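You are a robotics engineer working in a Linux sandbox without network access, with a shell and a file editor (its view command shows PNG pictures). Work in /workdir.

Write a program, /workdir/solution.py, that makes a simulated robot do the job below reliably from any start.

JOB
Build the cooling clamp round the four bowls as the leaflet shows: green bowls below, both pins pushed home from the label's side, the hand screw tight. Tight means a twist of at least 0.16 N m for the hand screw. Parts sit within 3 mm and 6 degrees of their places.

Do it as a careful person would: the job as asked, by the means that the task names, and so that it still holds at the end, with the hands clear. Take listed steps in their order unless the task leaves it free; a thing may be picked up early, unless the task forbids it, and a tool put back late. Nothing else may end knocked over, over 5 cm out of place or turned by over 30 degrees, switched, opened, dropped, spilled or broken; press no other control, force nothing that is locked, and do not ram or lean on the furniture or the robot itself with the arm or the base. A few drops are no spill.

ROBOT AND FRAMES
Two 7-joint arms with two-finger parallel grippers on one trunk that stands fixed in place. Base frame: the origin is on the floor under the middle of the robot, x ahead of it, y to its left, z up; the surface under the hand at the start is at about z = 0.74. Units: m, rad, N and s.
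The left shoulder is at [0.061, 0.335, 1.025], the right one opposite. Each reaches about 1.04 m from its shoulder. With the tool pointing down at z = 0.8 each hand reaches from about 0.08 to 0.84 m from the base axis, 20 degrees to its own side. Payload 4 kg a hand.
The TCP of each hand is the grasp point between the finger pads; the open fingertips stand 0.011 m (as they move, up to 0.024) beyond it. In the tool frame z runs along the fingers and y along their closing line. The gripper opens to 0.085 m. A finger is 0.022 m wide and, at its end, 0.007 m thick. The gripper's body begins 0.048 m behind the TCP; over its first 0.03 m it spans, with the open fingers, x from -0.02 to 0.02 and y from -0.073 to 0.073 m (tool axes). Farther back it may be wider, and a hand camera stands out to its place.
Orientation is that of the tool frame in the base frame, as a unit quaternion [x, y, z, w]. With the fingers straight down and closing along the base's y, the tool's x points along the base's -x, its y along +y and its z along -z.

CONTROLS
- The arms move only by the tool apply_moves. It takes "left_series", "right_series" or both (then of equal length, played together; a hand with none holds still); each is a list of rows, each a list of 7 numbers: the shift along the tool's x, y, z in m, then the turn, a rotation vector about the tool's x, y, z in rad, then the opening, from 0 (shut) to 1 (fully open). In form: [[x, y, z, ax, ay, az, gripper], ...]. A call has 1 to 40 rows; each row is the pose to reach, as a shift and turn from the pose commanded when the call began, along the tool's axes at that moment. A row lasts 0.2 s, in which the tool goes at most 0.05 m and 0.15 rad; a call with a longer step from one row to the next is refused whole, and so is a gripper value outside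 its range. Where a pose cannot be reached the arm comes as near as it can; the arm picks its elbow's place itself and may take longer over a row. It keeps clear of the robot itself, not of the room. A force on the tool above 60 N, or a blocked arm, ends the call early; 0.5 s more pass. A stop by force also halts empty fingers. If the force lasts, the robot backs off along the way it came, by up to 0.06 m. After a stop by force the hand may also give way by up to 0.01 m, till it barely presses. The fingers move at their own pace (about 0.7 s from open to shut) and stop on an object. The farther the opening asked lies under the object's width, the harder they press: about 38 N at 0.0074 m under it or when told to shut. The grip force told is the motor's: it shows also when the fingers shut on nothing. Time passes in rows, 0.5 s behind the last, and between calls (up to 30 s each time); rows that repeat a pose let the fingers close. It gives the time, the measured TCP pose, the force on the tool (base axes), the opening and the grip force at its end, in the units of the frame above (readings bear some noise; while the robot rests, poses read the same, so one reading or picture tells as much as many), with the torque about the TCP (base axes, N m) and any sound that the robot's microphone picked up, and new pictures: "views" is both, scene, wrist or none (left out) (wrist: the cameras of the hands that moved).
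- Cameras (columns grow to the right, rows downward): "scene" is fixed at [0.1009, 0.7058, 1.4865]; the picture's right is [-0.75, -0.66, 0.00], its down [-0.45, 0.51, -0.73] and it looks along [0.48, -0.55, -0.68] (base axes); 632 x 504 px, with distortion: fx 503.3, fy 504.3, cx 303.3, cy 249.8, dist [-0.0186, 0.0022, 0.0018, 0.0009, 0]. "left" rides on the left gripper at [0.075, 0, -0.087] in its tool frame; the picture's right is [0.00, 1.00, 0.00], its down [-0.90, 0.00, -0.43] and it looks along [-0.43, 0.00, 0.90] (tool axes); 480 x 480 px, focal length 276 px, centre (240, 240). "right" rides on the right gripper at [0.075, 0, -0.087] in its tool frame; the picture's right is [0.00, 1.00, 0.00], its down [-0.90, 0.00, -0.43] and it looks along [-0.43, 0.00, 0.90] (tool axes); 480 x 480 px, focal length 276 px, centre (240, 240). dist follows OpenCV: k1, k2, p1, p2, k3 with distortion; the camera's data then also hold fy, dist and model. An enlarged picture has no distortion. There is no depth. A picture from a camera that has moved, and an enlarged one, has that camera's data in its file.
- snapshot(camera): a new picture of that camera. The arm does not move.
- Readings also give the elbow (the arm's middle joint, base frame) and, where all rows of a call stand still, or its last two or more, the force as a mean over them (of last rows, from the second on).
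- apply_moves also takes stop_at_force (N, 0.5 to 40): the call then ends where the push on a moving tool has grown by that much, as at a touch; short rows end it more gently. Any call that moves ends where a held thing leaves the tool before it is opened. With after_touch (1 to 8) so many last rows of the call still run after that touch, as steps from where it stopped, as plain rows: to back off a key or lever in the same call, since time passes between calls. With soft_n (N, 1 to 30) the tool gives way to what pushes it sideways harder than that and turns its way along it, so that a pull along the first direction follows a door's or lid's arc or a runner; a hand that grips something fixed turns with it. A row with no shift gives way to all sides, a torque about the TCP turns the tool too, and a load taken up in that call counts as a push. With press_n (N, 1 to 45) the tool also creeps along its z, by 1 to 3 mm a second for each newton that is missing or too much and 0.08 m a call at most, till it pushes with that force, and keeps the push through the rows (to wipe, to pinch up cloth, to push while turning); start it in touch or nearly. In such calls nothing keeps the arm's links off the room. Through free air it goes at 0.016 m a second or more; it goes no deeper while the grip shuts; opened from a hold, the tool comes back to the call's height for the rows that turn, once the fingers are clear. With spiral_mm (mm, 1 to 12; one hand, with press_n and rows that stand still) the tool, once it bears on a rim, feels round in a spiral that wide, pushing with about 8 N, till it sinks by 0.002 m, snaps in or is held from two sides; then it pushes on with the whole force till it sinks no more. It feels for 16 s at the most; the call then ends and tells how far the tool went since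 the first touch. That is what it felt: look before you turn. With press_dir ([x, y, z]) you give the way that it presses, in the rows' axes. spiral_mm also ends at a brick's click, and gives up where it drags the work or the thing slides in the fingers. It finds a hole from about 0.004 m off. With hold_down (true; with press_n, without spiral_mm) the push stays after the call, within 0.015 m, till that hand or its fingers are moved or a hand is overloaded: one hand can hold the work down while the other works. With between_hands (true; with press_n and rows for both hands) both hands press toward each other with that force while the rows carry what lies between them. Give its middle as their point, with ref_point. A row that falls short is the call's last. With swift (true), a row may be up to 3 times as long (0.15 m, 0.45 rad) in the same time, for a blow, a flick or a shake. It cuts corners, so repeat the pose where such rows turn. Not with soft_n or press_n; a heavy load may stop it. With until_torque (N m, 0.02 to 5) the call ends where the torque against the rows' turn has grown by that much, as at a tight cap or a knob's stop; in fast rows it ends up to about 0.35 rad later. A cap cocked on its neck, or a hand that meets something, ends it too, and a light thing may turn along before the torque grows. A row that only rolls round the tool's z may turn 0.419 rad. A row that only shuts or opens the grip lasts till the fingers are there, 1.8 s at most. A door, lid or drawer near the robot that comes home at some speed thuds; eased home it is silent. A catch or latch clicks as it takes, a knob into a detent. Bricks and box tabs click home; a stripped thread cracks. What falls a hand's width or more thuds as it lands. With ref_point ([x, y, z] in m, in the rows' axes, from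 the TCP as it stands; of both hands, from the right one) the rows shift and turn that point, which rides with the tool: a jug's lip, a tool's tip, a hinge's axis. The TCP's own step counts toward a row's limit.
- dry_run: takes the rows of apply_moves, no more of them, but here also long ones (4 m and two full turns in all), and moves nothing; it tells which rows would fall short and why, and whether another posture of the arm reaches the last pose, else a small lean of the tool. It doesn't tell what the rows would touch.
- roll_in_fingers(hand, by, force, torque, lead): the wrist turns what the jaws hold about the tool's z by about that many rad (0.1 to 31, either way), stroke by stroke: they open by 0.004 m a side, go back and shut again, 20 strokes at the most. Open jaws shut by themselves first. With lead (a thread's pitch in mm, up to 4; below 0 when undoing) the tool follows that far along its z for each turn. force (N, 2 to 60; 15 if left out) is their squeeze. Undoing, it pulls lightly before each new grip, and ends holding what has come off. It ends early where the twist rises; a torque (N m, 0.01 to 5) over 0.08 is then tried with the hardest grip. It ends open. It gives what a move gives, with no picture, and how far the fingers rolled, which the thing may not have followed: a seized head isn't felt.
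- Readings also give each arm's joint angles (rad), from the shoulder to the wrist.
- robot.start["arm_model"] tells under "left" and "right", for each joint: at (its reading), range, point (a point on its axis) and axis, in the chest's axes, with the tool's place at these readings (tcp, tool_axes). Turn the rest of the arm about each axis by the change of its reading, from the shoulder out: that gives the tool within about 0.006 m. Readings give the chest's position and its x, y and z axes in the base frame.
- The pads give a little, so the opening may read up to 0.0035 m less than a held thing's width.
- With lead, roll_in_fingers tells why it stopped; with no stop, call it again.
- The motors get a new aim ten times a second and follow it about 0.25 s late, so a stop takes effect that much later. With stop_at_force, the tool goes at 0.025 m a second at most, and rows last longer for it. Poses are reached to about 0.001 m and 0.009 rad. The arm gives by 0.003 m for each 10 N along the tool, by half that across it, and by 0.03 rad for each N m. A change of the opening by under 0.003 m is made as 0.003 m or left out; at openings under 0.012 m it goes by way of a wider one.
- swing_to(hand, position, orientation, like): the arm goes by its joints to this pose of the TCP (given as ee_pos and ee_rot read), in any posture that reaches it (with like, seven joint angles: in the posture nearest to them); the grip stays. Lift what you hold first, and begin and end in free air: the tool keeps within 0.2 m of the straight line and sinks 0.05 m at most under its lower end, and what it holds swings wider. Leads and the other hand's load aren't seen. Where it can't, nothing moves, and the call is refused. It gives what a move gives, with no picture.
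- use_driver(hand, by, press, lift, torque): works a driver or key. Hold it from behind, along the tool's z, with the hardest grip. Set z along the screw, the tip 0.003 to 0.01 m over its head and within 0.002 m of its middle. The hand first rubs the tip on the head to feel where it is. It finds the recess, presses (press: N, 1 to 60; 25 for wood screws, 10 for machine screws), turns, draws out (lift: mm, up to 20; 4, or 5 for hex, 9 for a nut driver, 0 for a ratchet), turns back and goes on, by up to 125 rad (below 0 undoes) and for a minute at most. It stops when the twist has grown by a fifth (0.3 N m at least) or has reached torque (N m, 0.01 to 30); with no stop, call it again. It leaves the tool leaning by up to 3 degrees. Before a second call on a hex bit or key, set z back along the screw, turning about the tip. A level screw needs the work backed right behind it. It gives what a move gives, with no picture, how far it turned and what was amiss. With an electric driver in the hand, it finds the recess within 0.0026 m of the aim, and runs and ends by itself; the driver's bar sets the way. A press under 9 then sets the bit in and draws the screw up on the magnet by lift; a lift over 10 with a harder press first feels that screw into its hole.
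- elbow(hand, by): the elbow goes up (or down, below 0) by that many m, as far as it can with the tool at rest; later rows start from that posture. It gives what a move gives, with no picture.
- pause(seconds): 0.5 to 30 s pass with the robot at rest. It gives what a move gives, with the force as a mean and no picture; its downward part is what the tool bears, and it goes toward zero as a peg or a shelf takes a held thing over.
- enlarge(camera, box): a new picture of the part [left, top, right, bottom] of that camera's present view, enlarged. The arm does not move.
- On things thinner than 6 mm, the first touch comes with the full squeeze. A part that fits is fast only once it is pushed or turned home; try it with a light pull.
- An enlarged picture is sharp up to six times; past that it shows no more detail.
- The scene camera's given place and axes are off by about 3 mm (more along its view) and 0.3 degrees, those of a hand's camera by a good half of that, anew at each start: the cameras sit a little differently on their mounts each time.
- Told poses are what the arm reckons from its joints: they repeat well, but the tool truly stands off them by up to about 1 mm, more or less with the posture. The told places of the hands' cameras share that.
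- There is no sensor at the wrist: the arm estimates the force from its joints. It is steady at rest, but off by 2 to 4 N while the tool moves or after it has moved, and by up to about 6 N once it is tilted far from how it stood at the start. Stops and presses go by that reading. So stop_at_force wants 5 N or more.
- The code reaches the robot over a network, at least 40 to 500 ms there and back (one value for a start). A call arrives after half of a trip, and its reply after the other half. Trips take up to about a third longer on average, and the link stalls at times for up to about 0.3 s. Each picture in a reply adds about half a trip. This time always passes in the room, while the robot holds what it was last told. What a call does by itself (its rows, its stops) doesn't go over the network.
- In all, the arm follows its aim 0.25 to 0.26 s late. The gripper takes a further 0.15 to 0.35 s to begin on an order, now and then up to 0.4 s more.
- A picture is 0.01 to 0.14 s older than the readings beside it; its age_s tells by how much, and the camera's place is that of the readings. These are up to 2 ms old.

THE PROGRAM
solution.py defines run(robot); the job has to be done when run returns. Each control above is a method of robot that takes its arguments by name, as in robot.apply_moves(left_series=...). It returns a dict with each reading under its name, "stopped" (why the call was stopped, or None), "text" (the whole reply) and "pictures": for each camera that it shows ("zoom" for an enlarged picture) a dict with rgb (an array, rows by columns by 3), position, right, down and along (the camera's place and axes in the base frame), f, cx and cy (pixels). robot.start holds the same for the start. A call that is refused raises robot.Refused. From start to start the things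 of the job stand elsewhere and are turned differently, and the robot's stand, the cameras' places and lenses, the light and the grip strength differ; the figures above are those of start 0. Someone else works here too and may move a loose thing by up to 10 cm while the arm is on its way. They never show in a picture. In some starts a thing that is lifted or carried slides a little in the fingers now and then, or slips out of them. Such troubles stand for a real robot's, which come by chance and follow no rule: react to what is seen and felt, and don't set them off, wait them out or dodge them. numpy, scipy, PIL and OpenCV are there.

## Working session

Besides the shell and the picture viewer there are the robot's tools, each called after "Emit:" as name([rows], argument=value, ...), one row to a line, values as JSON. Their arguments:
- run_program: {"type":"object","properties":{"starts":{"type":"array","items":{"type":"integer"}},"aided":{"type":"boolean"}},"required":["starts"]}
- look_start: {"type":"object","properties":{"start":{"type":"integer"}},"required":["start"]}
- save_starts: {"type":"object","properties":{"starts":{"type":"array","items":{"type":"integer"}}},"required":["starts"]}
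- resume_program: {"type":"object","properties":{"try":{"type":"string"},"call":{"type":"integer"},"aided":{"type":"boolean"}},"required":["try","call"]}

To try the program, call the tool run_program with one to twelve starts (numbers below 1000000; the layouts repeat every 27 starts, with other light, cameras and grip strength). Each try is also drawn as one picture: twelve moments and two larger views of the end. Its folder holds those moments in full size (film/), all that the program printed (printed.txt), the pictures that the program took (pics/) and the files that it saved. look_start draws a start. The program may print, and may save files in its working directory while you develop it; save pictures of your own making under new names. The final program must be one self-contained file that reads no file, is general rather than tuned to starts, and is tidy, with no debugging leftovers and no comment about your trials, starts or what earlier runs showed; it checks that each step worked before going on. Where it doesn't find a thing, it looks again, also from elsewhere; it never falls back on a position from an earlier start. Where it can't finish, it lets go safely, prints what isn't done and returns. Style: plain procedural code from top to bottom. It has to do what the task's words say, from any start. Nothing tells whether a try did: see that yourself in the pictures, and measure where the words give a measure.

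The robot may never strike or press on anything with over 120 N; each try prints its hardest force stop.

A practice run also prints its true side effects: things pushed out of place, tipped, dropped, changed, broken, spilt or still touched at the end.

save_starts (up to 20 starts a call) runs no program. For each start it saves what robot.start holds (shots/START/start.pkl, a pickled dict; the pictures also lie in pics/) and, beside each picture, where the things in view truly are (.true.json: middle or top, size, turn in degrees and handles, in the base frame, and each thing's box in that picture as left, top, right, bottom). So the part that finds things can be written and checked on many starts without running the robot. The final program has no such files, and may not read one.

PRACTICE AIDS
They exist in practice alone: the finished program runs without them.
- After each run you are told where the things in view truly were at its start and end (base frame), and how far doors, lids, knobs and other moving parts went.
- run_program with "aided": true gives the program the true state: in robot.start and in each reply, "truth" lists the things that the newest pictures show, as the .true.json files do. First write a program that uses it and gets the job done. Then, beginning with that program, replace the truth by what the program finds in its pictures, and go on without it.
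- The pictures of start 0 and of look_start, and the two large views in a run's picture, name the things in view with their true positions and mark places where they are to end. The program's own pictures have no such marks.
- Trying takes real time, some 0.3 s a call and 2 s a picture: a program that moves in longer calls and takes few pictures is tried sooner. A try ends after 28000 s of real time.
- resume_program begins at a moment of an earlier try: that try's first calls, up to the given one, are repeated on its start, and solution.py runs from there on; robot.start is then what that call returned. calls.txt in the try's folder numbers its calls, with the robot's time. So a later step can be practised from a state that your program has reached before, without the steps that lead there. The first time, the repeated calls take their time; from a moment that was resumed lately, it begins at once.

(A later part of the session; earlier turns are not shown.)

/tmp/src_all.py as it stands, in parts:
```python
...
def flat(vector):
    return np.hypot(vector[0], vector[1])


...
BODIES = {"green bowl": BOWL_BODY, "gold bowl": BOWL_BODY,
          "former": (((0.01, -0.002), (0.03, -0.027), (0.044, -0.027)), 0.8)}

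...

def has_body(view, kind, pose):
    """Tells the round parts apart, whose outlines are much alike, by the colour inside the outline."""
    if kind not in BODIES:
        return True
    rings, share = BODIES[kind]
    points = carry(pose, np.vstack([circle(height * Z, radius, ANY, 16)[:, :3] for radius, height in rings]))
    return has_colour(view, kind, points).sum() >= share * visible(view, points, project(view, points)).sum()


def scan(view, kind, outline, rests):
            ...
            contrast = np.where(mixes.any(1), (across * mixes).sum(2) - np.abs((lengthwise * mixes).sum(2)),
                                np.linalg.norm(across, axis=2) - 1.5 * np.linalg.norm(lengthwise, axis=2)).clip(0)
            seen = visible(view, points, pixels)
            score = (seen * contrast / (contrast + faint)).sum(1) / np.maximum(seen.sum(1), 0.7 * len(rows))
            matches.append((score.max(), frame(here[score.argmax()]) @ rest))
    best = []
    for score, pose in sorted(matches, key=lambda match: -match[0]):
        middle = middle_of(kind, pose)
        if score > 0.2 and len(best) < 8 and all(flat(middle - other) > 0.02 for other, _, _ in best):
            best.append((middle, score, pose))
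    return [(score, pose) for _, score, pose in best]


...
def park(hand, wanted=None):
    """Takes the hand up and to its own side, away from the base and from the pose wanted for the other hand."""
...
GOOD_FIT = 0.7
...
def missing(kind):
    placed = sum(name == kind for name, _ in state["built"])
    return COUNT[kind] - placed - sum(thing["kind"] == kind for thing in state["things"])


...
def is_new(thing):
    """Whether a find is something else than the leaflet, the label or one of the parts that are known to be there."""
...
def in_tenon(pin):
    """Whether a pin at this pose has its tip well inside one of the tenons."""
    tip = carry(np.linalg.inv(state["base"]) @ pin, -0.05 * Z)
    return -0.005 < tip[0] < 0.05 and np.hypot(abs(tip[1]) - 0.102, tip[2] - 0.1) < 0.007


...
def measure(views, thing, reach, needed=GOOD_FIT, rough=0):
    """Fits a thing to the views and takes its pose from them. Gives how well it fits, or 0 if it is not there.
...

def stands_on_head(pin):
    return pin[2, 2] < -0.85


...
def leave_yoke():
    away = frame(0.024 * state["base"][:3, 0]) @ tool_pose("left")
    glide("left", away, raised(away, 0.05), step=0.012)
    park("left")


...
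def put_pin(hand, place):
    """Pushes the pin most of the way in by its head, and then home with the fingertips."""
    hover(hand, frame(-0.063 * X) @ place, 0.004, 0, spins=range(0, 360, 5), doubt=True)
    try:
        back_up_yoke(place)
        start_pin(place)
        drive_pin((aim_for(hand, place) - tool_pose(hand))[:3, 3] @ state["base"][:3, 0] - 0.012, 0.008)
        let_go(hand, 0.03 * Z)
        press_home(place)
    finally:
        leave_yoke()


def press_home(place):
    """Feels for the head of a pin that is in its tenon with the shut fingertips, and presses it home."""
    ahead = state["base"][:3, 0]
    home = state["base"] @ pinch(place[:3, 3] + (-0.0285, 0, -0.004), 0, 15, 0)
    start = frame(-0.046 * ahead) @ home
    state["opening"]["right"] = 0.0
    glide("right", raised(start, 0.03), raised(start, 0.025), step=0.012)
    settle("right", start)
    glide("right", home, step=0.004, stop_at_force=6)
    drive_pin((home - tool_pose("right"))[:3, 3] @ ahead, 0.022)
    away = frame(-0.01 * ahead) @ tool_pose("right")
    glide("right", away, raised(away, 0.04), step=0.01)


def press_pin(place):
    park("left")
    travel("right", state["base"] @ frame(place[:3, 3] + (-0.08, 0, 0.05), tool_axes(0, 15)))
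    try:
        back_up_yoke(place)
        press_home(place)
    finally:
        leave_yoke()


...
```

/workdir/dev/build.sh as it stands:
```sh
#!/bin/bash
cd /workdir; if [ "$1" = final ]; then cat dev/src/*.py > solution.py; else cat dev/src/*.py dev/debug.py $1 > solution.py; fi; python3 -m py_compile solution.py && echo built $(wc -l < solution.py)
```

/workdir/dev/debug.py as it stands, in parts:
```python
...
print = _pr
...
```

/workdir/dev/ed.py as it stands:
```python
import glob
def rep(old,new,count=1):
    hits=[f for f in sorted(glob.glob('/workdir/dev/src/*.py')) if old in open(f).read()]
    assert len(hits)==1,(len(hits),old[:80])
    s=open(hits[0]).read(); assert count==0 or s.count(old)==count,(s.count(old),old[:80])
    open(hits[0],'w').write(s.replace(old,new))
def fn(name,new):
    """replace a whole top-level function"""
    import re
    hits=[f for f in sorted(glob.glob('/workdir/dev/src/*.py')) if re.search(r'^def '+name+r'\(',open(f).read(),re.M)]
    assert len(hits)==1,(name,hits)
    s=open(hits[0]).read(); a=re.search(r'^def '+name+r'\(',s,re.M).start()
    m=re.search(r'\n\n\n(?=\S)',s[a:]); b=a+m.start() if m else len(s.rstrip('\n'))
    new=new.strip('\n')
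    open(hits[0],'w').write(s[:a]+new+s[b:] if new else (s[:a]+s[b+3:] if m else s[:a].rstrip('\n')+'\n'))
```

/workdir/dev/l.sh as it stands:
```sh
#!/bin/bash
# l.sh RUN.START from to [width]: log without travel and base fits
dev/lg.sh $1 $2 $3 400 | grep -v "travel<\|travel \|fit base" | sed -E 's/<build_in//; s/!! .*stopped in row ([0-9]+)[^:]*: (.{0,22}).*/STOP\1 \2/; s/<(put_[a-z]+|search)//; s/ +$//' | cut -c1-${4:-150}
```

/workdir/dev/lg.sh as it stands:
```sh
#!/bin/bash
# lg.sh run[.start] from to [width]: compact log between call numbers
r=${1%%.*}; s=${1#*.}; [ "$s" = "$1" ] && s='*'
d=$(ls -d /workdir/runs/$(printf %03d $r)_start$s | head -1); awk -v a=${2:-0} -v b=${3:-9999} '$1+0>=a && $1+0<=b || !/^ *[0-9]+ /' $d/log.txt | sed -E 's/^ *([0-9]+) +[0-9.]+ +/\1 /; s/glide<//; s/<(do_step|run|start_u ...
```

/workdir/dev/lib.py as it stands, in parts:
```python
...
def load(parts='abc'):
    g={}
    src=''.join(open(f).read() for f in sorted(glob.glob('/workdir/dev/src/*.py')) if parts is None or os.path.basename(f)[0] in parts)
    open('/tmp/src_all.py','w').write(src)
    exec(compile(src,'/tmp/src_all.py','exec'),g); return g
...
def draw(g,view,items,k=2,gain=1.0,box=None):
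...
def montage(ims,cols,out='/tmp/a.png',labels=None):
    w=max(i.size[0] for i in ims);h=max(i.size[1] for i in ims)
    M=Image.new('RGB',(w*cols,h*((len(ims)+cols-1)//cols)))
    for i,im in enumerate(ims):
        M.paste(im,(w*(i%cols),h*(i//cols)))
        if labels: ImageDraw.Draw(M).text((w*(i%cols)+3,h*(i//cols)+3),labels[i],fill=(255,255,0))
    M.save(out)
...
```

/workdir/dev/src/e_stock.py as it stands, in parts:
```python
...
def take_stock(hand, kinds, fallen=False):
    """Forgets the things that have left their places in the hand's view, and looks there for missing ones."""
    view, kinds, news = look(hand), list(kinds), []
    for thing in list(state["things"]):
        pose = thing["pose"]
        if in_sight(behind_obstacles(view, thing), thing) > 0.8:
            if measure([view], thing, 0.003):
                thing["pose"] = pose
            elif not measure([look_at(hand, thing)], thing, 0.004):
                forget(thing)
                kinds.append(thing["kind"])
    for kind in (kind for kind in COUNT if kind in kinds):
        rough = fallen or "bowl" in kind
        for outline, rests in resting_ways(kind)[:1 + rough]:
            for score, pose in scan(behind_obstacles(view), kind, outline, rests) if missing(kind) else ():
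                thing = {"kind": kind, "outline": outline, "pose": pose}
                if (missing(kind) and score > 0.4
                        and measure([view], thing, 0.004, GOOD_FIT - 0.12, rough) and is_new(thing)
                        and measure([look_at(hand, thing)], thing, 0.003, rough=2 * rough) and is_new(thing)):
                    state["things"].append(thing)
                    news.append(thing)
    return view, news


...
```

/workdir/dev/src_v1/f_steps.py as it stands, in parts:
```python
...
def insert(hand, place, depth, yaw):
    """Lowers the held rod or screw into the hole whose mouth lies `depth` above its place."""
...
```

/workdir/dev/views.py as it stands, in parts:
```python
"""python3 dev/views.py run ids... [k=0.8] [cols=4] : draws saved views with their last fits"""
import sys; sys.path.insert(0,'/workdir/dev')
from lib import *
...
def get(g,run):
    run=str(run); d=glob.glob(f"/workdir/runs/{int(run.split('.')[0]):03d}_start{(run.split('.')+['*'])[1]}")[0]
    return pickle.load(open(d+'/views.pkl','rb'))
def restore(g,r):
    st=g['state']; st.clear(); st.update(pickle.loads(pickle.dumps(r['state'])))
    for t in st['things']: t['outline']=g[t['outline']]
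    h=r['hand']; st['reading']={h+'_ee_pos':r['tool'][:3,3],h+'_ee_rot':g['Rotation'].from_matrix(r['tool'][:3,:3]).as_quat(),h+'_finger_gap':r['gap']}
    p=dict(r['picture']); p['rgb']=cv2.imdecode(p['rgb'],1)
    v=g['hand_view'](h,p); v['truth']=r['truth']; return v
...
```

```bash
cd /workdir; cat > /tmp/e.py <<'E'
import sys; sys.path.insert(0,'/workdir/dev')
from ed import *
rep("return -0.005 < tip[0] < 0.05 and","return 0 < tip[0] < 0.05 and")
rep("""          "former": (((0.01, -0.002), (0.03, -0.027), (0.044, -0.027)), 0.8)}""",
"""          "former": (((0.01, -0.002), (0.03, -0.027), (0.044, -0.027)), 0.8),
          "pin": (((0.004, 0.004), (0.004, 0.009), (0.004, 0.014)), 0.55)}""")
rep("""        press_home(place)
    finally:
        leave_yoke()


def press_home(place):""","""        press_home(place, 0.022)
    finally:
        leave_yoke()


def press_home(place, give):""")
rep("@ ahead, 0.022)","@ ahead, give)")
rep('''def press_pin(place):
    park("left")''','''def press_pin(place):
    """Presses a pin that stands out of its tenon, harder than the first time."""
    park("left")''')
rep("""        press_home(place)
""","""        press_home(place, 0.028)
""")
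E
python3 /tmp/e.py; cat > /tmp/t.py <<'E'
import sys; sys.path.insert(0,'/workdir/dev')
from lib import *
from views import get, restore
g=load(None); V=get(g,'28.108')
for i,r in enumerate(V):
    if i<139 or 'take_stock' not in r['who'] or r['picture']['f']>280: continue
    v=restore(g,r); st=g['state']; st['things']=[t for t in st['things'] if t['kind']!='pin']
    print(i,r['hand'],r['tool'][:3,3],[ (t['centre'],t['tilt']) for t in r['truth'] if t['name']=='locking pin'])
    for outline,rests in g['resting_ways']('pin'):
        for score,pose in g['scan'](g['behind_obstacles'](v),'pin',outline,rests):
            th={'kind':'pin','outline':outline,'pose':pose}
            m=g['measure']([v],th,0.004,0.58,True) if score>.4 else None
            print('   ',round(score,2),g['carry'](pose,(0,0,-.016)),round(g['tilt'](pose)),m and round(m,2),m and (g['carry'](th['pose'],(0,0,-.016)),round(g['tilt'](th['pose'])),g['is_new'](th)))
    if i>160: break
E
python3 /tmp/t.py
```

```text
139 left [0.4371 0.1392 1.0525] [([0.54, -0.065, 0.862], 2), ([0.492, 0.135, 0.796], 90)]
    0.32 [0.5116 0.1229 0.766 ] 90 None None
    0.62 [ 0.5014 -0.0034  0.8144] 88 0.0 0.0
    0.61 [0.4937 0.0056 0.8144] 88 0.0 0.0
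    0.57 [0.4839 0.0467 0.8144] 88 0.0 0.0
    0.56 [0.5235 0.0695 0.8144] 88 0.0 0.0
    0.56 [0.4851 0.0559 0.8144] 88 0.0 0.0
    0.55 [0.4974 0.0743 0.8144] 88 0.0 0.0
    0.54 [0.582  0.0591 0.8144] 88 0.0 0.0
    0.49 [0.5859 0.0247 0.8144] 88 0.0 0.0
143 left [0.5522 0.0417 1.0518] [([0.54, -0.065, 0.862], 2), ([0.492, 0.135, 0.796], 90)]
    0.42 [0.5136 0.146  0.766 ] 90 0.0 0.0
    0.74 [0.491  0.1395 0.786 ] 180 0.0 0.0
    0.62 [0.4871 0.017  0.8144] 88 0.0 0.0
    0.62 [0.4855 0.0315 0.8144] 88 0.0 0.0
    0.6 [0.5637 0.0637 0.8144] 88 0.0 0.0
    0.59 [0.495  0.0636 0.8144] 88 0.0 0.0
    0.58 [0.5891 0.059  0.8144] 88 0.0 0.0
    0.56 [0.5655 0.0094 0.8144] 88 0.0 0.0
    0.51 [0.5855 0.0214 0.8144] 88 0.0 0.0
148 right [ 0.431  -0.0378  1.0521] [([0.54, -0.065, 0.862], 2), ([0.492, 0.135, 0.796], 90)]
    0.31 [0.5156 0.1269 0.766 ] 90 None None
    0.59 [0.4911 0.0688 0.8144] 88 0.0 0.0
    0.58 [0.4831 0.021  0.8144] 88 0.0 0.0
    0.56 [0.4811 0.0519 0.8144] 88 0.0 0.0
    0.55 [0.4819 0.0467 0.8144] 88 0.6 (array([0.4815, 0.0464, 0.8168]), 90, True)
    0.55 [ 0.5096 -0.0091  0.8144] 88 0.0 0.0
    0.53 [0.5797 0.0252 0.8144] 88 0.0 0.0
    0.49 [0.5383 0.0979 0.8144] 88 0.0 0.0
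    0.46 [0.5235 0.0675 0.8144] 88 0.0 0.0
151 right [0.5524 0.0212 1.0519] [([0.54, -0.065, 0.862], 2), ([0.492, 0.135, 0.796], 90)]
    0.59 [0.4871 0.0579 0.8144] 88 0.0 0.0
    0.59 [0.4815 0.0055 0.8144] 88 0.0 0.0
    0.58 [0.4859 0.0487 0.8144] 88 0.0 0.0
    0.55 [ 0.5711 -0.0112  0.8144] 88 0.0 0.0
    0.55 [0.495  0.0093 0.8144] 88 0.0 0.0
    0.5 [0.5999 0.0282 0.8144] 88 0.0 0.0
    0.47 [0.583  0.0683 0.8144] 88 0.0 0.0
    0.44 [0.5633 0.0655 0.8144] 88 0.0 0.0
157 right [0.5509 0.0115 1.0519] [([0.54, -0.065, 0.862], 2), ([0.492, 0.135, 0.796], 90)]
    0.63 [0.4871 0.0579 0.8144] 88 0.0 0.0
    0.59 [0.4991 0.0041 0.8144] 88 0.0 0.0
    0.58 [0.4837 0.0357 0.8144] 88 0.0 0.0
    0.56 [0.4815 0.0055 0.8144] 88 0.0 0.0
    0.56 [ 0.5813 -0.0205  0.8144] 88 0.0 0.0
    0.5 [0.594  0.0278 0.8144] 88 0.0 0.0
    0.49 [0.5977 0.0612 0.8144] 88 0.0 0.0
    0.46 [0.5675 0.0655 0.8144] 88 0.0 0.0
161 left [0.5512 0.0312 1.0507] [([0.54, -0.065, 0.862], 2), ([0.492, 0.135, 0.796], 90)]
    0.44 [0.5116 0.146  0.766 ] 90 0.0 0.0
    0.68 [0.491  0.1335 0.796 ] 180 0.0 0.0
    0.63 [0.4971 0.0688 0.8144] 88 0.0 0.0
    0.62 [0.4972 0.0012 0.8144] 88 0.0 0.0
    0.6 [0.5913 0.0574 0.8144] 88 0.0 0.0
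    0.59 [0.5613 0.0094 0.8144] 88 0.0 0.0
    0.58 [0.4857 0.0472 0.8144] 88 0.0 0.0
    0.56 [0.5637 0.0637 0.8144] 88 0.0 0.0
    0.54 [0.5835 0.0194 0.8144] 88 0.0 0.0
```

```bash
cd /workdir; cat > /tmp/t.py <<'E'
import sys; sys.path.insert(0,'/workdir/dev')
from lib import *
from views import get, restore
g=load(None); V=get(g,'28.108'); ims=[]
for i in (139,143,161,148):
    r=V[i]
    v=restore(g,r); st=g['state']; st['things']=[t for t in st['things'] if t['kind']!='pin']
    pose=g['frame']((0.492,0.135,0.780),g['turn'](g['Y'],180))
    th={'kind':'pin','outline':g['pin_outline'],'pose':pose}
    vb=g['behind_obstacles'](v)
    p,s=g['fit_part']([vb],'pin',pose,g['loose_ways'](th,v['eye'],0.004,1))
    print(i,s,p[:3,3],g['tilt'](p),g['has_body'](vb,'pin',p),g['in_sight'](vb,th),g['sunk']('pin',p),g['has_colour'](vb,'pin',g['carry'](pose,[(0,0,.009)])), g['nearest'](vb['colour'],g['project'](vb,g['carry'](pose,[(0,0,.009)]))))
    c=g['project'](v,pose[:3,3]).astype(int)
    ims.append(draw(g,vb,[(g['pin_outline'],p,'red')],k=6,box=(c[0]-30,c[1]-30,c[0]+30,c[1]+30)))
montage(ims,4)
E
python3 /tmp/t.py
```

```text
139 0.9047619047619048 [0.4913 0.1364 0.7779] 177.05077685972321 False 1.0 0.0007505851055923953 [False] [[-0.683   0.199  -0.6148]]
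143 0.9047619047619048 [0.4896 0.1409 0.7734] 174.71969563356248 False 1.0 0.00554270342286395 [ True] [[-0.6462  0.1958 -0.5906]]
161 0.9047619047619048 [0.4893 0.1406 0.774 ] 174.25580741511772 False 1.0 0.004899832275800322 [False] [[-0.2475  0.192  -0.4562]]
148 1.0 [0.491  0.1373 0.7796] 175.069973912479 True 0.2857142857142857 0 [ True] [[-0.3046  0.2537 -0.7859]]
```

View /tmp/a.png

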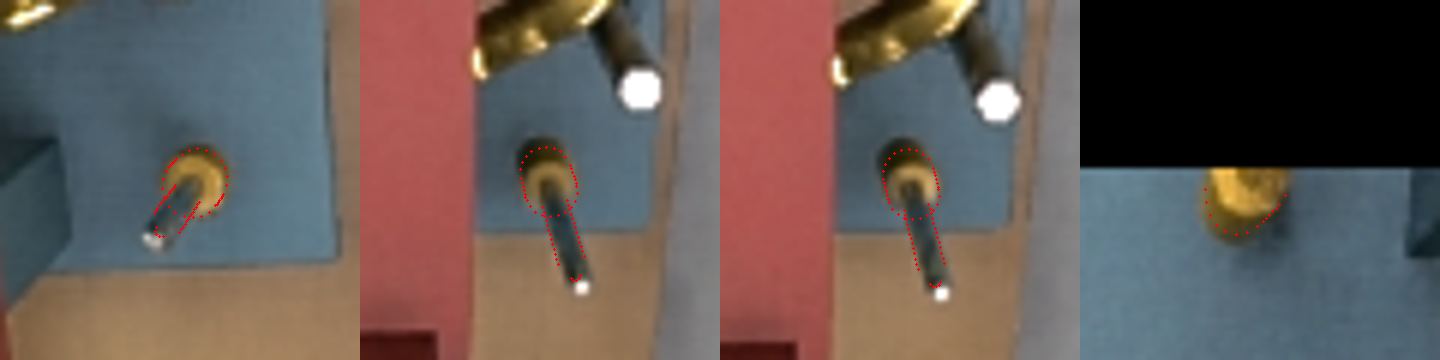

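```bash
cd /workdir; cat > /tmp/e.py <<'E'
import sys; sys.path.insert(0,'/workdir/dev')
from ed import *
fn("stands_on_head","")
rep('''def has_body(view, kind, pose):
    """Tells the round parts apart, whose outlines are much alike, by the colour inside the outline."""
    if kind not in BODIES:
''','''def stands_on_head(pose):
    return pose[2, 2] < -0.85


def has_body(view, kind, pose):
    """Tells the round parts apart, whose outlines are much alike, by the colour inside the outline."""
    if kind not in BODIES or stands_on_head(pose):
''')
rep("""        if score > 0.2 and len(best) < 8 and all(flat(middle - other) > 0.02 for other, _, _ in best):
""","""        if (score > 0.2 and len(best) < 8 and all(flat(middle - other) > 0.02 for other, _, _ in best)
                and (kind != "pin" or has_body(view, kind, pose))):
""")
E
python3 /tmp/e.py; cat > /tmp/t.py <<'E'
import sys,time; sys.path.insert(0,'/workdir/dev')
from lib import *
from views import get, restore
g=load(None)
for run,lo in (('28.108',139),('24.24',120)):
  V=get(g,run); n=0
  for i,r in enumerate(V):
    if i<lo or 'take_stock' not in r['who'] or r['picture']['f']>280: continue
    v=restore(g,r); st=g['state']; st['things']=[t for t in st['things'] if t['kind']!='pin']
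    if run!='28.108': st['surroundings']=[g['carry'](st['base'],s) for s in g['SURROUNDINGS']]
    t0=time.time()
    print(i,r['hand'],r['tool'][:3,3],[ (t['centre'],t['tilt']) for t in r['truth'] if t['name']=='locking pin'])
    for outline,rests in g['resting_ways']('pin'):
        for score,pose in g['scan'](g['behind_obstacles'](v),'pin',outline,rests):
            th={'kind':'pin','outline':outline,'pose':pose}
            m=g['measure']([v],th,0.004,0.58,True) if score>.4 else None
            if m is not None: print('   ',round(score,2),g['carry'](pose,(0,0,-.016)),round(g['tilt'](pose)),m and round(m,2),m and (g['carry'](th['pose'],(0,0,-.016)),round(g['tilt'](th['pose'])),g['is_new'](th)))
    print('   t',round(time.time()-t0,1)); n+=1
    if n>5: break
E
python3 /tmp/t.py
```

```text
139 left [0.4371 0.1392 1.0525] [([0.54, -0.065, 0.862], 2), ([0.492, 0.135, 0.796], 90)]
    0.58 [0.4831 0.023  0.8144] 88 0.59 (array([0.4813, 0.0262, 0.8235]), 88, True)
    0.58 [ 0.5076 -0.0071  0.8144] 88 0.0 0.0
    0.47 [0.491  0.1335 0.786 ] 180 0.63 (array([0.4898, 0.1314, 0.7862]), 165, True)
    0.47 [0.467  0.0463 0.8144] 88 0.0 0.0
    0.41 [0.584  0.0198 0.8144] 88 0.0 0.0
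   t 3.0
143 left [0.5522 0.0417 1.0518] [([0.54, -0.065, 0.862], 2), ([0.492, 0.135, 0.796], 90)]
    0.74 [0.491  0.1395 0.786 ] 180 0.53 (array([0.4878, 0.1462, 0.7759]), 176, True)
    0.4 [0.5172 0.0097 0.8144] 88 0.0 0.0
   t 2.8
148 right [ 0.431  -0.0378  1.0521] [([0.54, -0.065, 0.862], 2), ([0.492, 0.135, 0.796], 90)]
    0.57 [0.4917 0.0076 0.8144] 88 0.0 0.0
    0.55 [ 0.5096 -0.0091  0.8144] 88 0.0 0.0
    0.55 [0.4817 0.0492 0.8144] 88 0.63 (array([0.4811, 0.0499, 0.8208]), 91, True)
   t 2.7
151 right [0.5524 0.0212 1.0519] [([0.54, -0.065, 0.862], 2), ([0.492, 0.135, 0.796], 90)]
    0.45 [0.5957 0.0237 0.8144] 88 0.0 0.0
    0.45 [0.581  0.0673 0.8144] 88 0.0 0.0
   t 2.6
157 right [0.5509 0.0115 1.0519] [([0.54, -0.065, 0.862], 2), ([0.492, 0.135, 0.796], 90)]
    0.42 [0.5893 0.0634 0.8144] 88 0.0 0.0
    0.42 [0.5957 0.0137 0.8144] 88 0.0 0.0
   t 2.6
161 left [0.5512 0.0312 1.0507] [([0.54, -0.065, 0.862], 2), ([0.492, 0.135, 0.796], 90)]
    0.68 [0.491  0.1335 0.796 ] 180 0.71 (array([0.4892, 0.1417, 0.7853]), 175, True)
   t 2.7
124 right [ 0.5641 -0.1379  1.0515] [([0.519, -0.155, 0.767], 0), ([0.519, -0.22, 0.767], 0)]
    0.79 [ 0.517 -0.154  0.766] 90 0.76 (array([ 0.5171, -0.154 ,  0.761 ]), 85, True)
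    0.78 [ 0.517 -0.22   0.766] 90 1.0 (array([ 0.5167, -0.2219,  0.7587]), 86, True)
    0.78 [ 0.5169 -0.22    0.7614] 88 1.0 (array([ 0.5166, -0.222 ,  0.7583]), 86, True)
    0.76 [ 0.5169 -0.154   0.7614] 88 0.79 (array([ 0.516 , -0.1566,  0.7558]), 86, True)
    0.7 [ 0.5249 -0.2     0.8144] 88 0.83 (array([ 0.5229, -0.2088,  0.7912]), 85, True)
    0.44 [ 0.467  -0.1529  0.7614] 88 0.0 0.0
    0.44 [ 0.5236 -0.1315  0.8144] 88 0.0 0.0
    0.43 [ 0.469  -0.2189  0.7614] 88 0.0 0.0
    0.41 [ 0.477  -0.1969  0.8144] 88 0.0 0.0
    0.41 [ 0.4893 -0.1301  0.7614] 88 0.0 0.0
   t 2.9
128 right [ 0.4419 -0.0486  1.0516] [([0.451, -0.072, 0.757], 20), ([0.519, -0.22, 0.767], 0)]
    0.8 [ 0.519 -0.22   0.766] 90 0.97 (array([ 0.5201, -0.2218,  0.7621]), 87, True)
    0.49 [ 0.4496 -0.0745  0.766 ] 90 0.26 (array([ 0.4498, -0.0782,  0.7305]), 85, True)
    0.79 [ 0.4508 -0.0702  0.7614] 88 0.35 (array([ 0.4499, -0.0776,  0.733 ]), 87, True)
    0.76 [ 0.5189 -0.222   0.7614] 88 0.97 (array([ 0.5204, -0.2226,  0.7608]), 88, True)
    0.75 [ 0.5089 -0.188   0.8144] 88 0.97 (array([ 0.5119, -0.2006,  0.7947]), 90, True)
    0.5 [0.4931 0.0155 0.8144] 88 0.0 0.0
    0.5 [ 0.5196 -0.0145  0.8144] 88 0.0 0.0
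    0.5 [0.5935 0.0341 0.8144] 88 0.59 (array([0.5977, 0.0329, 0.8108]), 89, True)
    0.46 [ 0.4693 -0.2166  0.7614] 88 0.0 0.0
    0.46 [0.5245 0.0845 0.8144] 88 0.0 0.0
   t 3.1
135 right [ 0.5628 -0.1394  1.0516] [([0.451, -0.072, 0.757], 20), ([0.519, -0.22, 0.767], 0)]
    0.79 [ 0.517 -0.22   0.766] 90 1.0 (array([ 0.5172, -0.2206,  0.7625]), 87, True)
    0.53 [ 0.4546 -0.0733  0.766 ] 90 0.0 0.0
    0.77 [ 0.5169 -0.222   0.7614] 88 1.0 (array([ 0.5171, -0.2209,  0.7617]), 87, True)
    0.73 [ 0.5249 -0.2     0.8144] 88 0.79 (array([ 0.5234, -0.2081,  0.7944]), 85, True)
    0.69 [ 0.4548 -0.0722  0.7614] 88 0.0 0.0
    0.48 [ 0.5856 -0.0175  0.8144] 88 0.0 0.0
    0.46 [ 0.4999 -0.1968  0.7614] 88 0.0 0.0
    0.44 [ 0.467  -0.2189  0.7614] 88 0.0 0.0
    0.41 [ 0.4831 -0.2455  0.7614] 88 0.0 0.0
    0.41 [ 0.405  -0.0711  0.7614] 88 0.0 0.0
   t 2.9
140 left [0.5605 0.0304 1.0518] [([0.451, -0.072, 0.757], 20), ([0.519, -0.22, 0.767], 0)]
    0.6 [ 0.457 -0.07   0.766] 90 0.0 0.0
    0.71 [ 0.4548 -0.0722  0.7614] 88 0.0 0.0
    0.42 [ 0.4073 -0.0646  0.7614] 88 0.0 0.0
   t 2.8
143 right [ 0.6547 -0.1004  1.0512] [([0.451, -0.072, 0.757], 20), ([0.519, -0.22, 0.767], 0)]
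    0.75 [ 0.515 -0.22   0.766] 90 0.95 (array([ 0.514 , -0.2242,  0.7562]), 86, True)
    0.49 [ 0.4596 -0.0785  0.766 ] 90 0.0 0.0
    0.8 [ 0.5129 -0.222   0.7614] 88 0.85 (array([ 0.5122, -0.2265,  0.7519]), 80, True)
    0.72 [ 0.5369 -0.194   0.8144] 88 0.76 (array([ 0.5303, -0.201 ,  0.8017]), 86, True)
    0.72 [ 0.4568 -0.0722  0.7614] 88 0.0 0.0
    0.51 [ 0.4831 -0.2455  0.7614] 88 0.0 0.0
   t 2.9
149 right [0.5628 0.0105 1.0522] [([0.451, -0.072, 0.757], 20), ([0.519, -0.22, 0.767], 0)]
    0.76 [ 0.517 -0.22   0.766] 90 1.0 (array([ 0.5173, -0.2226,  0.7623]), 86, True)
    0.75 [ 0.5169 -0.224   0.7614] 88 1.0 (array([ 0.5171, -0.2237,  0.7611]), 87, True)
    0.74 [ 0.5249 -0.18    0.8144] 88 0.92 (array([ 0.5244, -0.1912,  0.801 ]), 88, True)
    0.46 [ 0.442  -0.0883  0.7614] 88 0.0 0.0
    0.46 [ 0.502  -0.1996  0.7614] 88 0.0 0.0
    0.45 [ 0.481  -0.2448  0.7614] 88 0.0 0.0
    0.42 [ 0.477  -0.1811  0.8144] 88 0.0 0.0
    0.41 [ 0.435 -0.06   0.796] 180 0.0 0.0
    0.4 [ 0.4708 -0.2105  0.7614] 88 0.0 0.0
   t 3.3
```

```bash
cd /workdir; cat > /tmp/t.py <<'E'
import sys,time; sys.path.insert(0,'/workdir/dev')
from lib import *
from views import get, restore
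g=load(None); ims=[]
V=get(g,'24.24')
for i in (128,135,140,143,149):
    r=V[i]
    v=restore(g,r); st=g['state']; st['things']=[t for t in st['things'] if t['kind']!='pin']
    st['surroundings']=[g['carry'](st['base'],s) for s in g['SURROUNDINGS']]
    c=g['project'](v,np.array([.451,-.072,.757])).astype(int); items=[]
    for outline,rests in g['resting_ways']('pin')[1:]:
        for score,pose in g['scan'](g['behind_obstacles'](v),'pin',outline,rests):
            if np.linalg.norm(pose[:2,3]-(.451,-.072))>.03: continue
            th={'kind':'pin','outline':outline,'pose':pose}; vb=g['behind_obstacles'](v,th)
            p=pose
            for _ in range(2): p,s=g['fit_part']([vb],'pin',p,g['loose_ways']({**th,'pose':p},v['eye'],.004,1))
            print(i,round(score,2),s,g['has_body'](vb,'pin',p),g['sunk']('pin',p),p[:3,3]); items.append((outline,p,'red'))
    ims.append(draw(g,v,items,k=3,box=(c[0]-45,c[1]-45,c[0]+45,c[1]+45)))
montage(ims,5)
E
python3 /tmp/t.py
```

```text
128 0.79 1.0 True 0.03246773831019251 [ 0.4342 -0.075   0.7338]
135 0.69 0.5238095238095238 True 0.014089889216995556 [ 0.4336 -0.0701  0.7543]
140 0.71 0.5238095238095238 True 0.014658581556235286 [ 0.4336 -0.0713  0.7513]
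140 0.42 0.30158730158730157 True 0 [ 0.4169 -0.0678  0.752 ]
140 0.34 0.30158730158730157 True 0 [ 0.433  -0.0577  0.7654]
140 0.31 0.31746031746031744 False 0 [ 0.462  -0.0583  0.8218]
140 0.31 0.2857142857142857 True 0 [ 0.4317 -0.081   0.7644]
143 0.72 0.7931034482758621 False 0.013311810907358614 [ 0.4355 -0.072   0.7457]
143 0.39 0.3492063492063492 False 0 [ 0.4238 -0.0693  0.7534]
149 0.46 0.3333333333333333 False 0 [ 0.4347 -0.0769  0.7568]
149 0.41 0.42857142857142855 True 0 [ 0.4302 -0.0609  0.7749]
```

View /tmp/a.png

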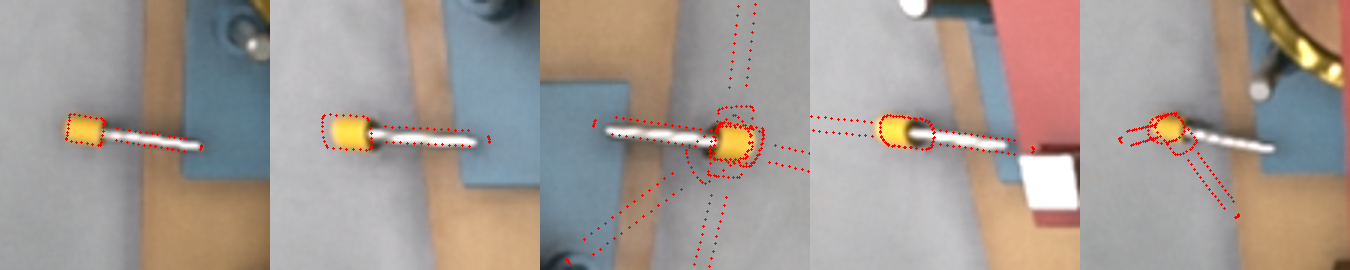

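```bash
cd /workdir; cat > /tmp/e.py <<'E'
import sys; sys.path.insert(0,'/workdir/dev')
from ed import *
rep("""                if (missing(kind) and score > 0.4
                        and measure([view], thing, 0.004, GOOD_FIT - 0.12, rough) and is_new(thing)
""","""                if (missing(kind) and score > 0.4
                        and measure([view], thing, 0.004, GOOD_FIT - 0.12, rough * (1 + (score > 0.6)))
                        and is_new(thing)
""")
E
python3 /tmp/e.py; cat > /tmp/t.py <<'E'
import sys,time; sys.path.insert(0,'/workdir/dev')
from lib import *
from views import get, restore
g=load(None); ims=[]
V=get(g,'24.24')
for i in (128,135,140,143,149):
    r=V[i]
    v=restore(g,r); st=g['state']; st['things']=[t for t in st['things'] if t['kind']!='pin']
    st['surroundings']=[g['carry'](st['base'],s) for s in g['SURROUNDINGS']]
    for outline,rests in g['resting_ways']('pin')[1:]:
        for score,pose in g['scan'](g['behind_obstacles'](v),'pin',outline,rests):
            if np.linalg.norm(pose[:2,3]-(.451,-.072))>.03 or score<.4: continue
            th={'kind':'pin','outline':outline,'pose':pose}; t0=time.time()
            m=g['measure']([v],th,.004,.58,1+(score>.6))
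            print(i,round(score,2),round(m,2),g['carry'](th['pose'],(0,0,-.016)),g['tilt'](th['pose']),time.time()-t0)
E
python3 /tmp/t.py; dev/build.sh; timeout 550 python3 dev/mock.py 0.02 3 7 | tail -30
```

```text
128 0.79 0.87 [ 0.4487 -0.0685  0.7684] 125.90935213944837 1.3505518436431885
135 0.69 0.89 [ 0.4416 -0.0713  0.7785] 149.32759059342084 1.3426103591918945
140 0.71 0.75 [ 0.4433 -0.0688  0.7702] 140.5813916474647 1.5078558921813965
140 0.42 0.0 [ 0.4073 -0.0646  0.7614] 88.0 0.06947207450866699
143 0.72 0.9 [ 0.4507 -0.0696  0.7695] 126.37458685403905 0.4962189197540283
149 0.46 0.0 [ 0.442  -0.0883  0.7614] 88.0 0.06608772277832031
149 0.41 0.0 [ 0.435 -0.06   0.796] 180.0 0.06759309768676758
built 1954
3 {'move': 275, 'pic': 151, 'dry': 43, 'swing': 4} t706 ['The clamp is built and the hand screw is tight.'] slips 0
7 {'move': 289, 'pic': 157, 'dry': 47, 'swing': 6} t745 ['The clamp is built and the hand screw is tight.'] slips 1
```

```bash
cd /workdir; cat dev/resume.py; python3 - <<'E'
import pickle
for s in (108,114):
    ck=pickle.load(open(f'/workdir/runs/028_start{s}/ck.pkl','rb')); print(s,{k:v[0] for k,v in ck.items()})
E
dev/l.sh 28.114 325 352 170 | grep -v "fit_load" | awk '!/fit yoke measure<take_stock/' | head -40; sed -n 334,350p runs/028_start114/calls.txt | cut -c1-120
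```

```text
"""python3 dev/resume.py RUN.START 'step name' [extra.py] : builds a solution that goes on from that step"""
import sys,glob,pickle,base64,subprocess
r,s=sys.argv[1].split('.'); d=glob.glob(f'/workdir/runs/{int(r):03d}_start{s}')[0]
CK=pickle.load(open(d+'/ck.pkl','rb')); call,(name,st)=[(c,x) for c,x in CK.items() if x[0]==sys.argv[2]][0]
open('/tmp/res.py','w').write(f'''
import base64 as _b64
def start_up(robot):
    state.update(_pk.loads(_b64.b64decode({base64.b64encode(pickle.dumps(st))!r}))); state['robot']=robot; state['reading'].update(robot.start); _N[0]={call}
    for t in state['things']: t['outline']=globals()[t['outline']]
    STEPS[:]=STEPS[[s[0] for s in STEPS].index({name!r}):]
'''+(open(sys.argv[3]).read() if len(sys.argv)>3 else ''))
subprocess.run(['/workdir/dev/build.sh','/tmp/res.py']); print('resume',d.split('/')[-1],'call',call)
108 {21: 'rod 1', 57: 'rod 2', 85: 'rod 3', 114: 'rod 4', 143: 'bowl 1', 175: 'bowl 2', 206: 'bowl 3', 238: 'bowl 4', 272: 'former', 311: 'yoke', 341: 'pin 1', 398: 'pin 2'}
114 {21: 'rod 1', 50: 'rod 2', 80: 'rod 3', 111: 'rod 4', 140: 'bowl 1', 172: 'bowl 2', 212: 'bowl 3', 249: 'bowl 4', 287: 'former', 327: 'yoke'}
327 fit former measure<inspect v [98] sup 1.00 moved [-0.1 -1.5 -2.2] 0.5deg tilt 0.5 err [-0 -0.3 0.1] truth [544 79 806] y-90 t0
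327 fit gold bowl stack_offset<stack_centred v [98] sup 1.00 moved [-0.1 -1.6 -0.8] 0.1deg tilt 0.1 err [-0.8 -0.5 0.4] truth [545 79 791] y134 t0
327 ===== result former True
327 ===== yoke
330 fit yoke measure v [100] sup 1.00 moved [-0.4 1.1 -0.2] 0.5deg tilt 1.4 err [-1.1 0 0.2] truth [710 80 759] y-90 t0
336 fit yoke measure<fetch v [102] sup 0.00 moved [0 -0 -0] tilt 1.4 err [-43.1 -89 0.2] truth [752 169 759] y-90 t0
336 PRINT Trying again: the yoke is no longer where it was.
344 fit yoke measure<survey v [105] sup 1.00 moved [-0.6 -0.2 3.2] 1.3deg tilt 0.6 err [-0.5 -0.2 -0.1] truth [752 169 759] y-90 t0
344 fit yoke measure<survey v [105] sup 1.00 moved [-0 -0 0] tilt 0.6 err [-0.5 -0.2 -0.1] truth [752 169 759] y-90 t0
348 fit yoke measure<survey v [105, 106] sup 0.86 moved [-0.2 -0.4 0.4] 0.2deg tilt 0.5 err [-0.7 -0.6 0.3] truth [752 169 759] y-90 t0
348 fit yoke measure<survey v [105, 106] sup 0.85 moved [0 -0 0] tilt 0.4 err [-0.6 -0.6 0.3] truth [752 169 759] y-90 t0
348 PRINT Trying again: no hand gets at the yoke.
334 528.7 s enlarge
335 530.7 s apply_moves
336 530.7 s enlarge
337 535.7 s apply_moves
338 540.1 s apply_moves
339 540.1 s snapshot
340 541.6 s enlarge
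341 547.5 s apply_moves
342 547.6 s dry_run
343 552.4 s apply_moves
344 552.5 s enlarge
345 553.2 s dry_run
346 558.8 s apply_moves
347 559.8 s apply_moves
348 559.8 s enlarge
349 563.4 s apply_moves
350 563.4 s snapshot
```

```bash
cd /workdir; python3 dev/resume.py 28.114 yoke
```

```text
built 1960
resume 028_start114 call 327
```

Emit:
resume_program(try="028_start114", call=336, aided=true)

```text
start 114: the program ran to its end; ended at 839 s after 183 calls; force stops 0; side effects: none; picture: runs/029_start114/film.png
truly, at the start (base frame, m): guide rod middle [0.735, -0.095, 0.789], turned -90.0 degrees; guide rod middle [0.735, -0.15, 0.789], turned -90.0 degrees; guide rod middle [0.735, -0.205, 0.789], turned -90.0 degrees; guide rod middle [0.735, -0.26, 0.789], turned -90.0 degrees; green foil bowl middle [0.748, 0.467, 0.769], turned 151.0 degrees; green foil bowl middle [0.538, 0.297, 0.769], turned -90.0 degrees; gold foil bowl middle [0.702, 0.297, 0.769], turned -90.0 degrees; gold foil bowl middle [0.456, 0.462, 0.769], turned 76.0 degrees; wooden former middle [0.625, -0.17, 0.78], turned -90.0 degrees; yoke bar middle [0.71, 0.08, 0.759], turned -90.0 degrees; locking pin middle [0.519, -0.105, 0.767], turned -90.0 degrees; locking pin middle [0.519, -0.17, 0.767], turned -90.0 degrees; hand screw middle [0.505, -0.25, 0.777], turned 90.0 degrees; clamp base middle [0.545, 0.08, 0.815], turned -90.0 degrees; clamp parts board middle [0.62, 0.08, 0.759], turned -90.0 degrees
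truly, at the end (base frame, m): guide rod middle [0.597, 0.03, 0.799], turned -70.0 degrees; guide rod middle [0.597, 0.133, 0.799], turned -99.0 degrees; guide rod middle [0.493, 0.133, 0.799], turned -90.0 degrees; guide rod middle [0.494, 0.03, 0.799], turned -91.0 degrees; green foil bowl middle [0.546, 0.08, 0.783], turned 162.0 degrees; green foil bowl middle [0.546, 0.079, 0.779], turned -109.0 degrees; gold foil bowl middle [0.546, 0.08, 0.787], turned -46.0 degrees; gold foil bowl middle [0.545, 0.08, 0.791], turned 135.0 degrees; wooden former middle [0.545, 0.08, 0.806], turned -90.0 degrees; yoke bar middle [0.545, 0.081, 0.851], turned -90.0 degrees; locking pin middle [0.545, -0.02, 0.862], turned -89.0 degrees; locking pin middle [0.544, 0.183, 0.862], turned -89.0 degrees; hand screw middle [0.545, 0.081, 0.866], turned 120.0 degrees
Not done: bowl 1, bowl 2, bowl 3, bowl 4, former, yoke, pin 1, pin 2, hand screw, tightening the hand screw.
```

```bash
cd /workdir; cat runs/029_start114/printed.txt; dev/l.sh 29.114 327 400 170 | grep -v "fit_load" | awk '!/fit yoke measure<take_stock/' | head -70
```

```text
Not done: bowl 1, bowl 2, bowl 3, bowl 4, former, yoke, pin 1, pin 2, hand screw, tightening the hand screw.
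327 ===== yoke
336 fit yoke measure<survey v [3] sup 1.00 moved [-0.2 0.1 2.9] 1.3deg tilt 0.7 err [-0.3 -0.3 -0.1] truth [752 169 759] y-90 t0
336 fit yoke measure<survey v [3] sup 1.00 moved [0 -0 0] tilt 0.7 err [-0.3 -0.3 -0.1] truth [752 169 759] y-90 t0
340 fit yoke measure<survey v [3, 4] sup 0.86 moved [-0.2 -0.4 0.5] 0.1deg tilt 0.6 err [-0.6 -0.7 0.4] truth [752 169 759] y-90 t0
340 fit yoke measure<survey v [3, 4] sup 0.86 moved [-0 0 0] tilt 0.6 err [-0.6 -0.7 0.4] truth [752 169 759] y-90 t0
345 fit yoke measure<fetch v [6] sup 0.86 moved [-0 0.2 0.1] 0.3deg tilt 0.4 err [-0.6 -0.5 0.4] truth [752 169 759] y-90 t0
345 fit yoke measure<fetch v [5, 6] sup 0.90 moved [-0.2 -0 0.1] 0.4deg err [-0.9 -0.5 0.5] truth [752 169 759] y-90 t0
346 L fetch 4 [751.6 194.1 814.5] yaw 90 F [0.5 1.2 -1.5] gap 46.9/0
347 L settle<fetch 2 [751.2 191.3 807.1] yaw 90 F [0.3 0.1 -0.2] gap 46.9/0
348 L fetch 10 [751.6 176.9 777.9] yaw 90 F [0 1.2 -0.2] gap 46.9/0
349 L set_gap<fetch 4 [751.3 177.7 779] yaw 90 F [-2.1 -0.2 1.7] gap 32/27
350 L lift 7 [750.9 176.8 818] yaw 90 F [1.6 0.4 -5.2] gap 32/27
355 L settle<thread_on 5 [545.3 88.3 911.7] yaw 90 F [-0.6 1.6 -3.9] gap 32/27
356 L settle<thread_on 2 [545.6 86.9 911.9] yaw 90 F [1.3 0.6 -4.6] gap 32/27
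358 L settle<thread_on 2 [545.2 88.2 907.3] yaw 90 F [0.2 0.8 -5] gap 32/26
359 L settle<thread_on 2 [545 88.1 909.1] yaw 90 F [1.5 0.1 -3.2] gap 32/27
360 L lower<thread_on 22 [545.3 87.5 870.9] yaw 90 F [-0.3 3.3 3.5] gap 32/27
361 L set_gap<let_go<thread_on 4 [545.1 87.5 870.9] yaw 90 F [-0.2 2 0.3] gap 45.5/0
362 L let_go<thread_on 6 [545.2 87.4 908.2] yaw 90 F [0.6 -0.3 -2.9] gap 45.5/0
366 fit yoke measure<inspect v [11] sup 0.94 moved [0.4 -0.4 2.1] 1.1deg tilt 1.1 err [-0.5 -1.2 2.5] truth [545 80 851] y-90 t0
366 ===== result yoke True
366 ===== pin 1
370 fit pin measure v [13] sup 0.78 moved [-1.4 -0.8 -0.3] 0.6deg tilt 88.9 err [-2.5 -0 -2.1] truth [519 -105 767] y-90 t0
375 fit pin measure<fetch v [15] sup 0.92 moved [3.6 -0.8 -0.7] 0.1deg tilt 88.9 err [1 -0.8 -2.9] truth [519 -105 767] y-90 t0
375 fit pin measure<fetch v [14, 15] sup 0.97 moved [-1 -0.3 1.6] 0.9deg tilt 89.8 err [0 -1.1 -1] truth [519 -105 767] y-90 t0
376 R fetch 4 [464.8 -105.3 817.2] yaw -0 F [-1.3 0.5 -1.6] gap 27.1/0
377 R settle<fetch 2 [468.1 -105.9 810.3] yaw -0 F [0.1 -0.6 -1.5] gap 27.1/0
378 R settle<fetch 2 [469.2 -106.5 810.4] yaw -0 F [-0.2 -0.9 -0.5] gap 27.1/0
379 R fetch 10 [481.7 -105.6 780.5] yaw -0 F [-2.4 -1 -1.9] gap 27.1/0
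380 R set_gap<fetch 4 [481.5 -105.5 780.6] yaw -0 F [-0.8 -0.8 -1.3] gap 12.9/27
381 R lift 7 [482.3 -106.1 820.3] yaw -0 F [0.6 -0.1 -1.5] gap 12.9/27
385 R measure_load<hover 2 [443.3 -22.3 881.2] yaw -0 F [-0.8 -0.8 -1.1] gap 12.9/27
393 L lower<back_up_yoke 14 [544.8 46 883.7] yaw 180 F [-2 2.9 6.5] gap 13.2/0
394 L back_up_yoke 10 [594.1 -23.3 874.9] yaw 180 F [0.6 -0.4 -0.7] gap 13.2/0
395 L settle<back_up_yoke 2 [595.3 -21.8 864.2] yaw 180 F [0 1.1 -2.4] gap 13.2/0
396 L settle<back_up_yoke 2 [594.3 -21 864.3] yaw 180 F [1.2 0.1 -1.9] gap 13.2/0
397 L settle<back_up_yoke 3 [572.7 -21.3 864] yaw 180 F [0.3 -0.3 -1.2] gap 13.2/0
398 R settle<start_pin 3 [454.9 -22.5 875.9] yaw -0 F [-0.8 -0.4 -0.8] gap 12.9/27
399 R settle<start_pin 2 [455 -23.8 876] yaw -0 F [-0.2 -1.4 0.6] gap 12.9/27
```

View /workdir/runs/029_start114/film.png

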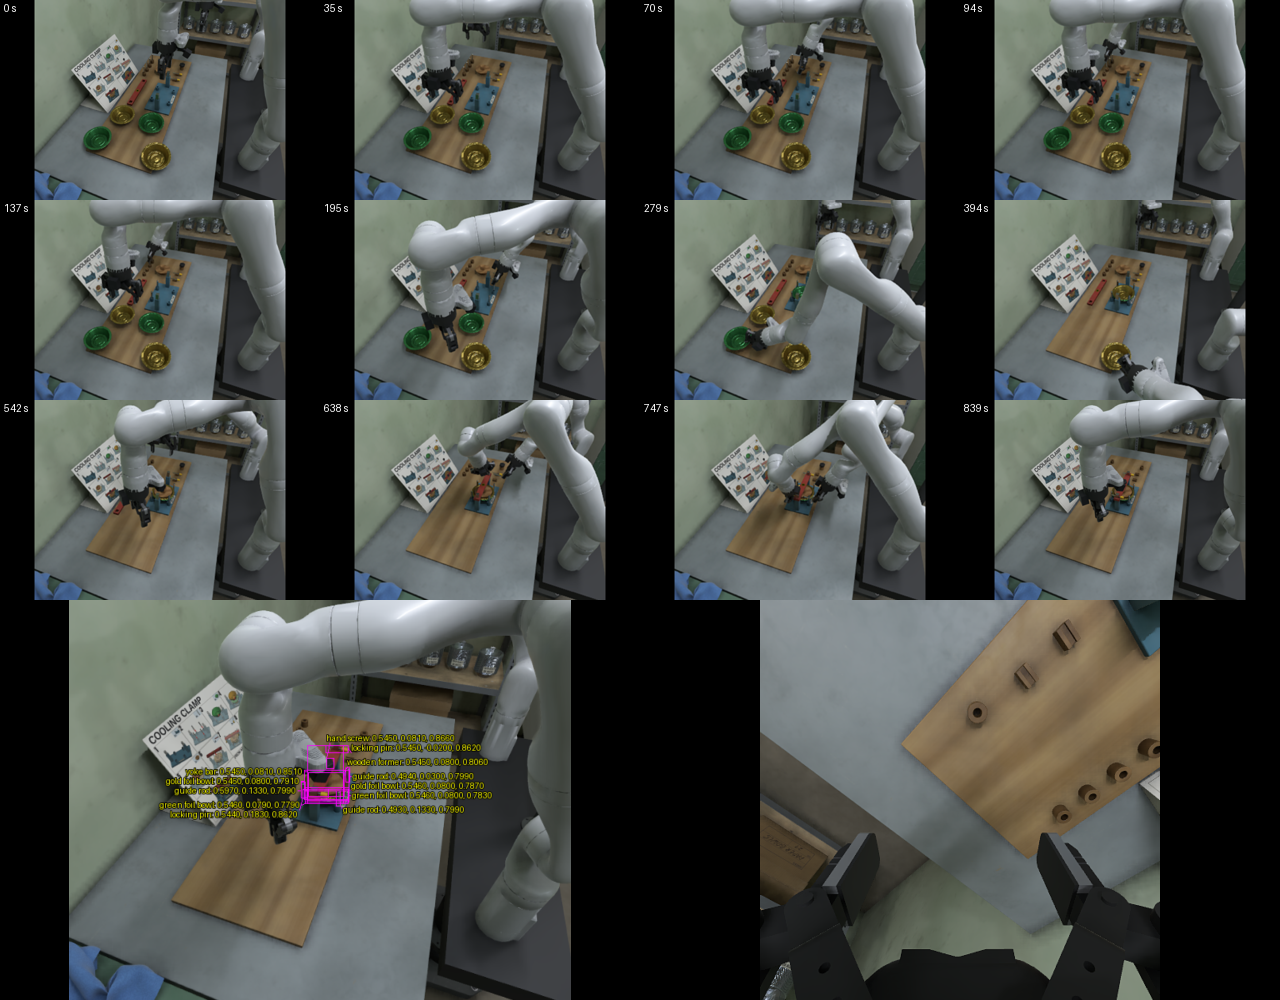

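```bash
cd /workdir; cp -r dev/src dev/src_v7; dev/build.sh final; cp solution.py dev/final_v7.py; awk 'length>120{print FILENAME": "FNR}' solution.py; python3 -m pyflakes solution.py 2>&1 | head; python3 -c "import ast;ast.parse(open('solution.py').read())"; grep -n "open(\|pickle\|truth" solution.py
```

```text
built 1870
python3.13: No module named pyflakes
```

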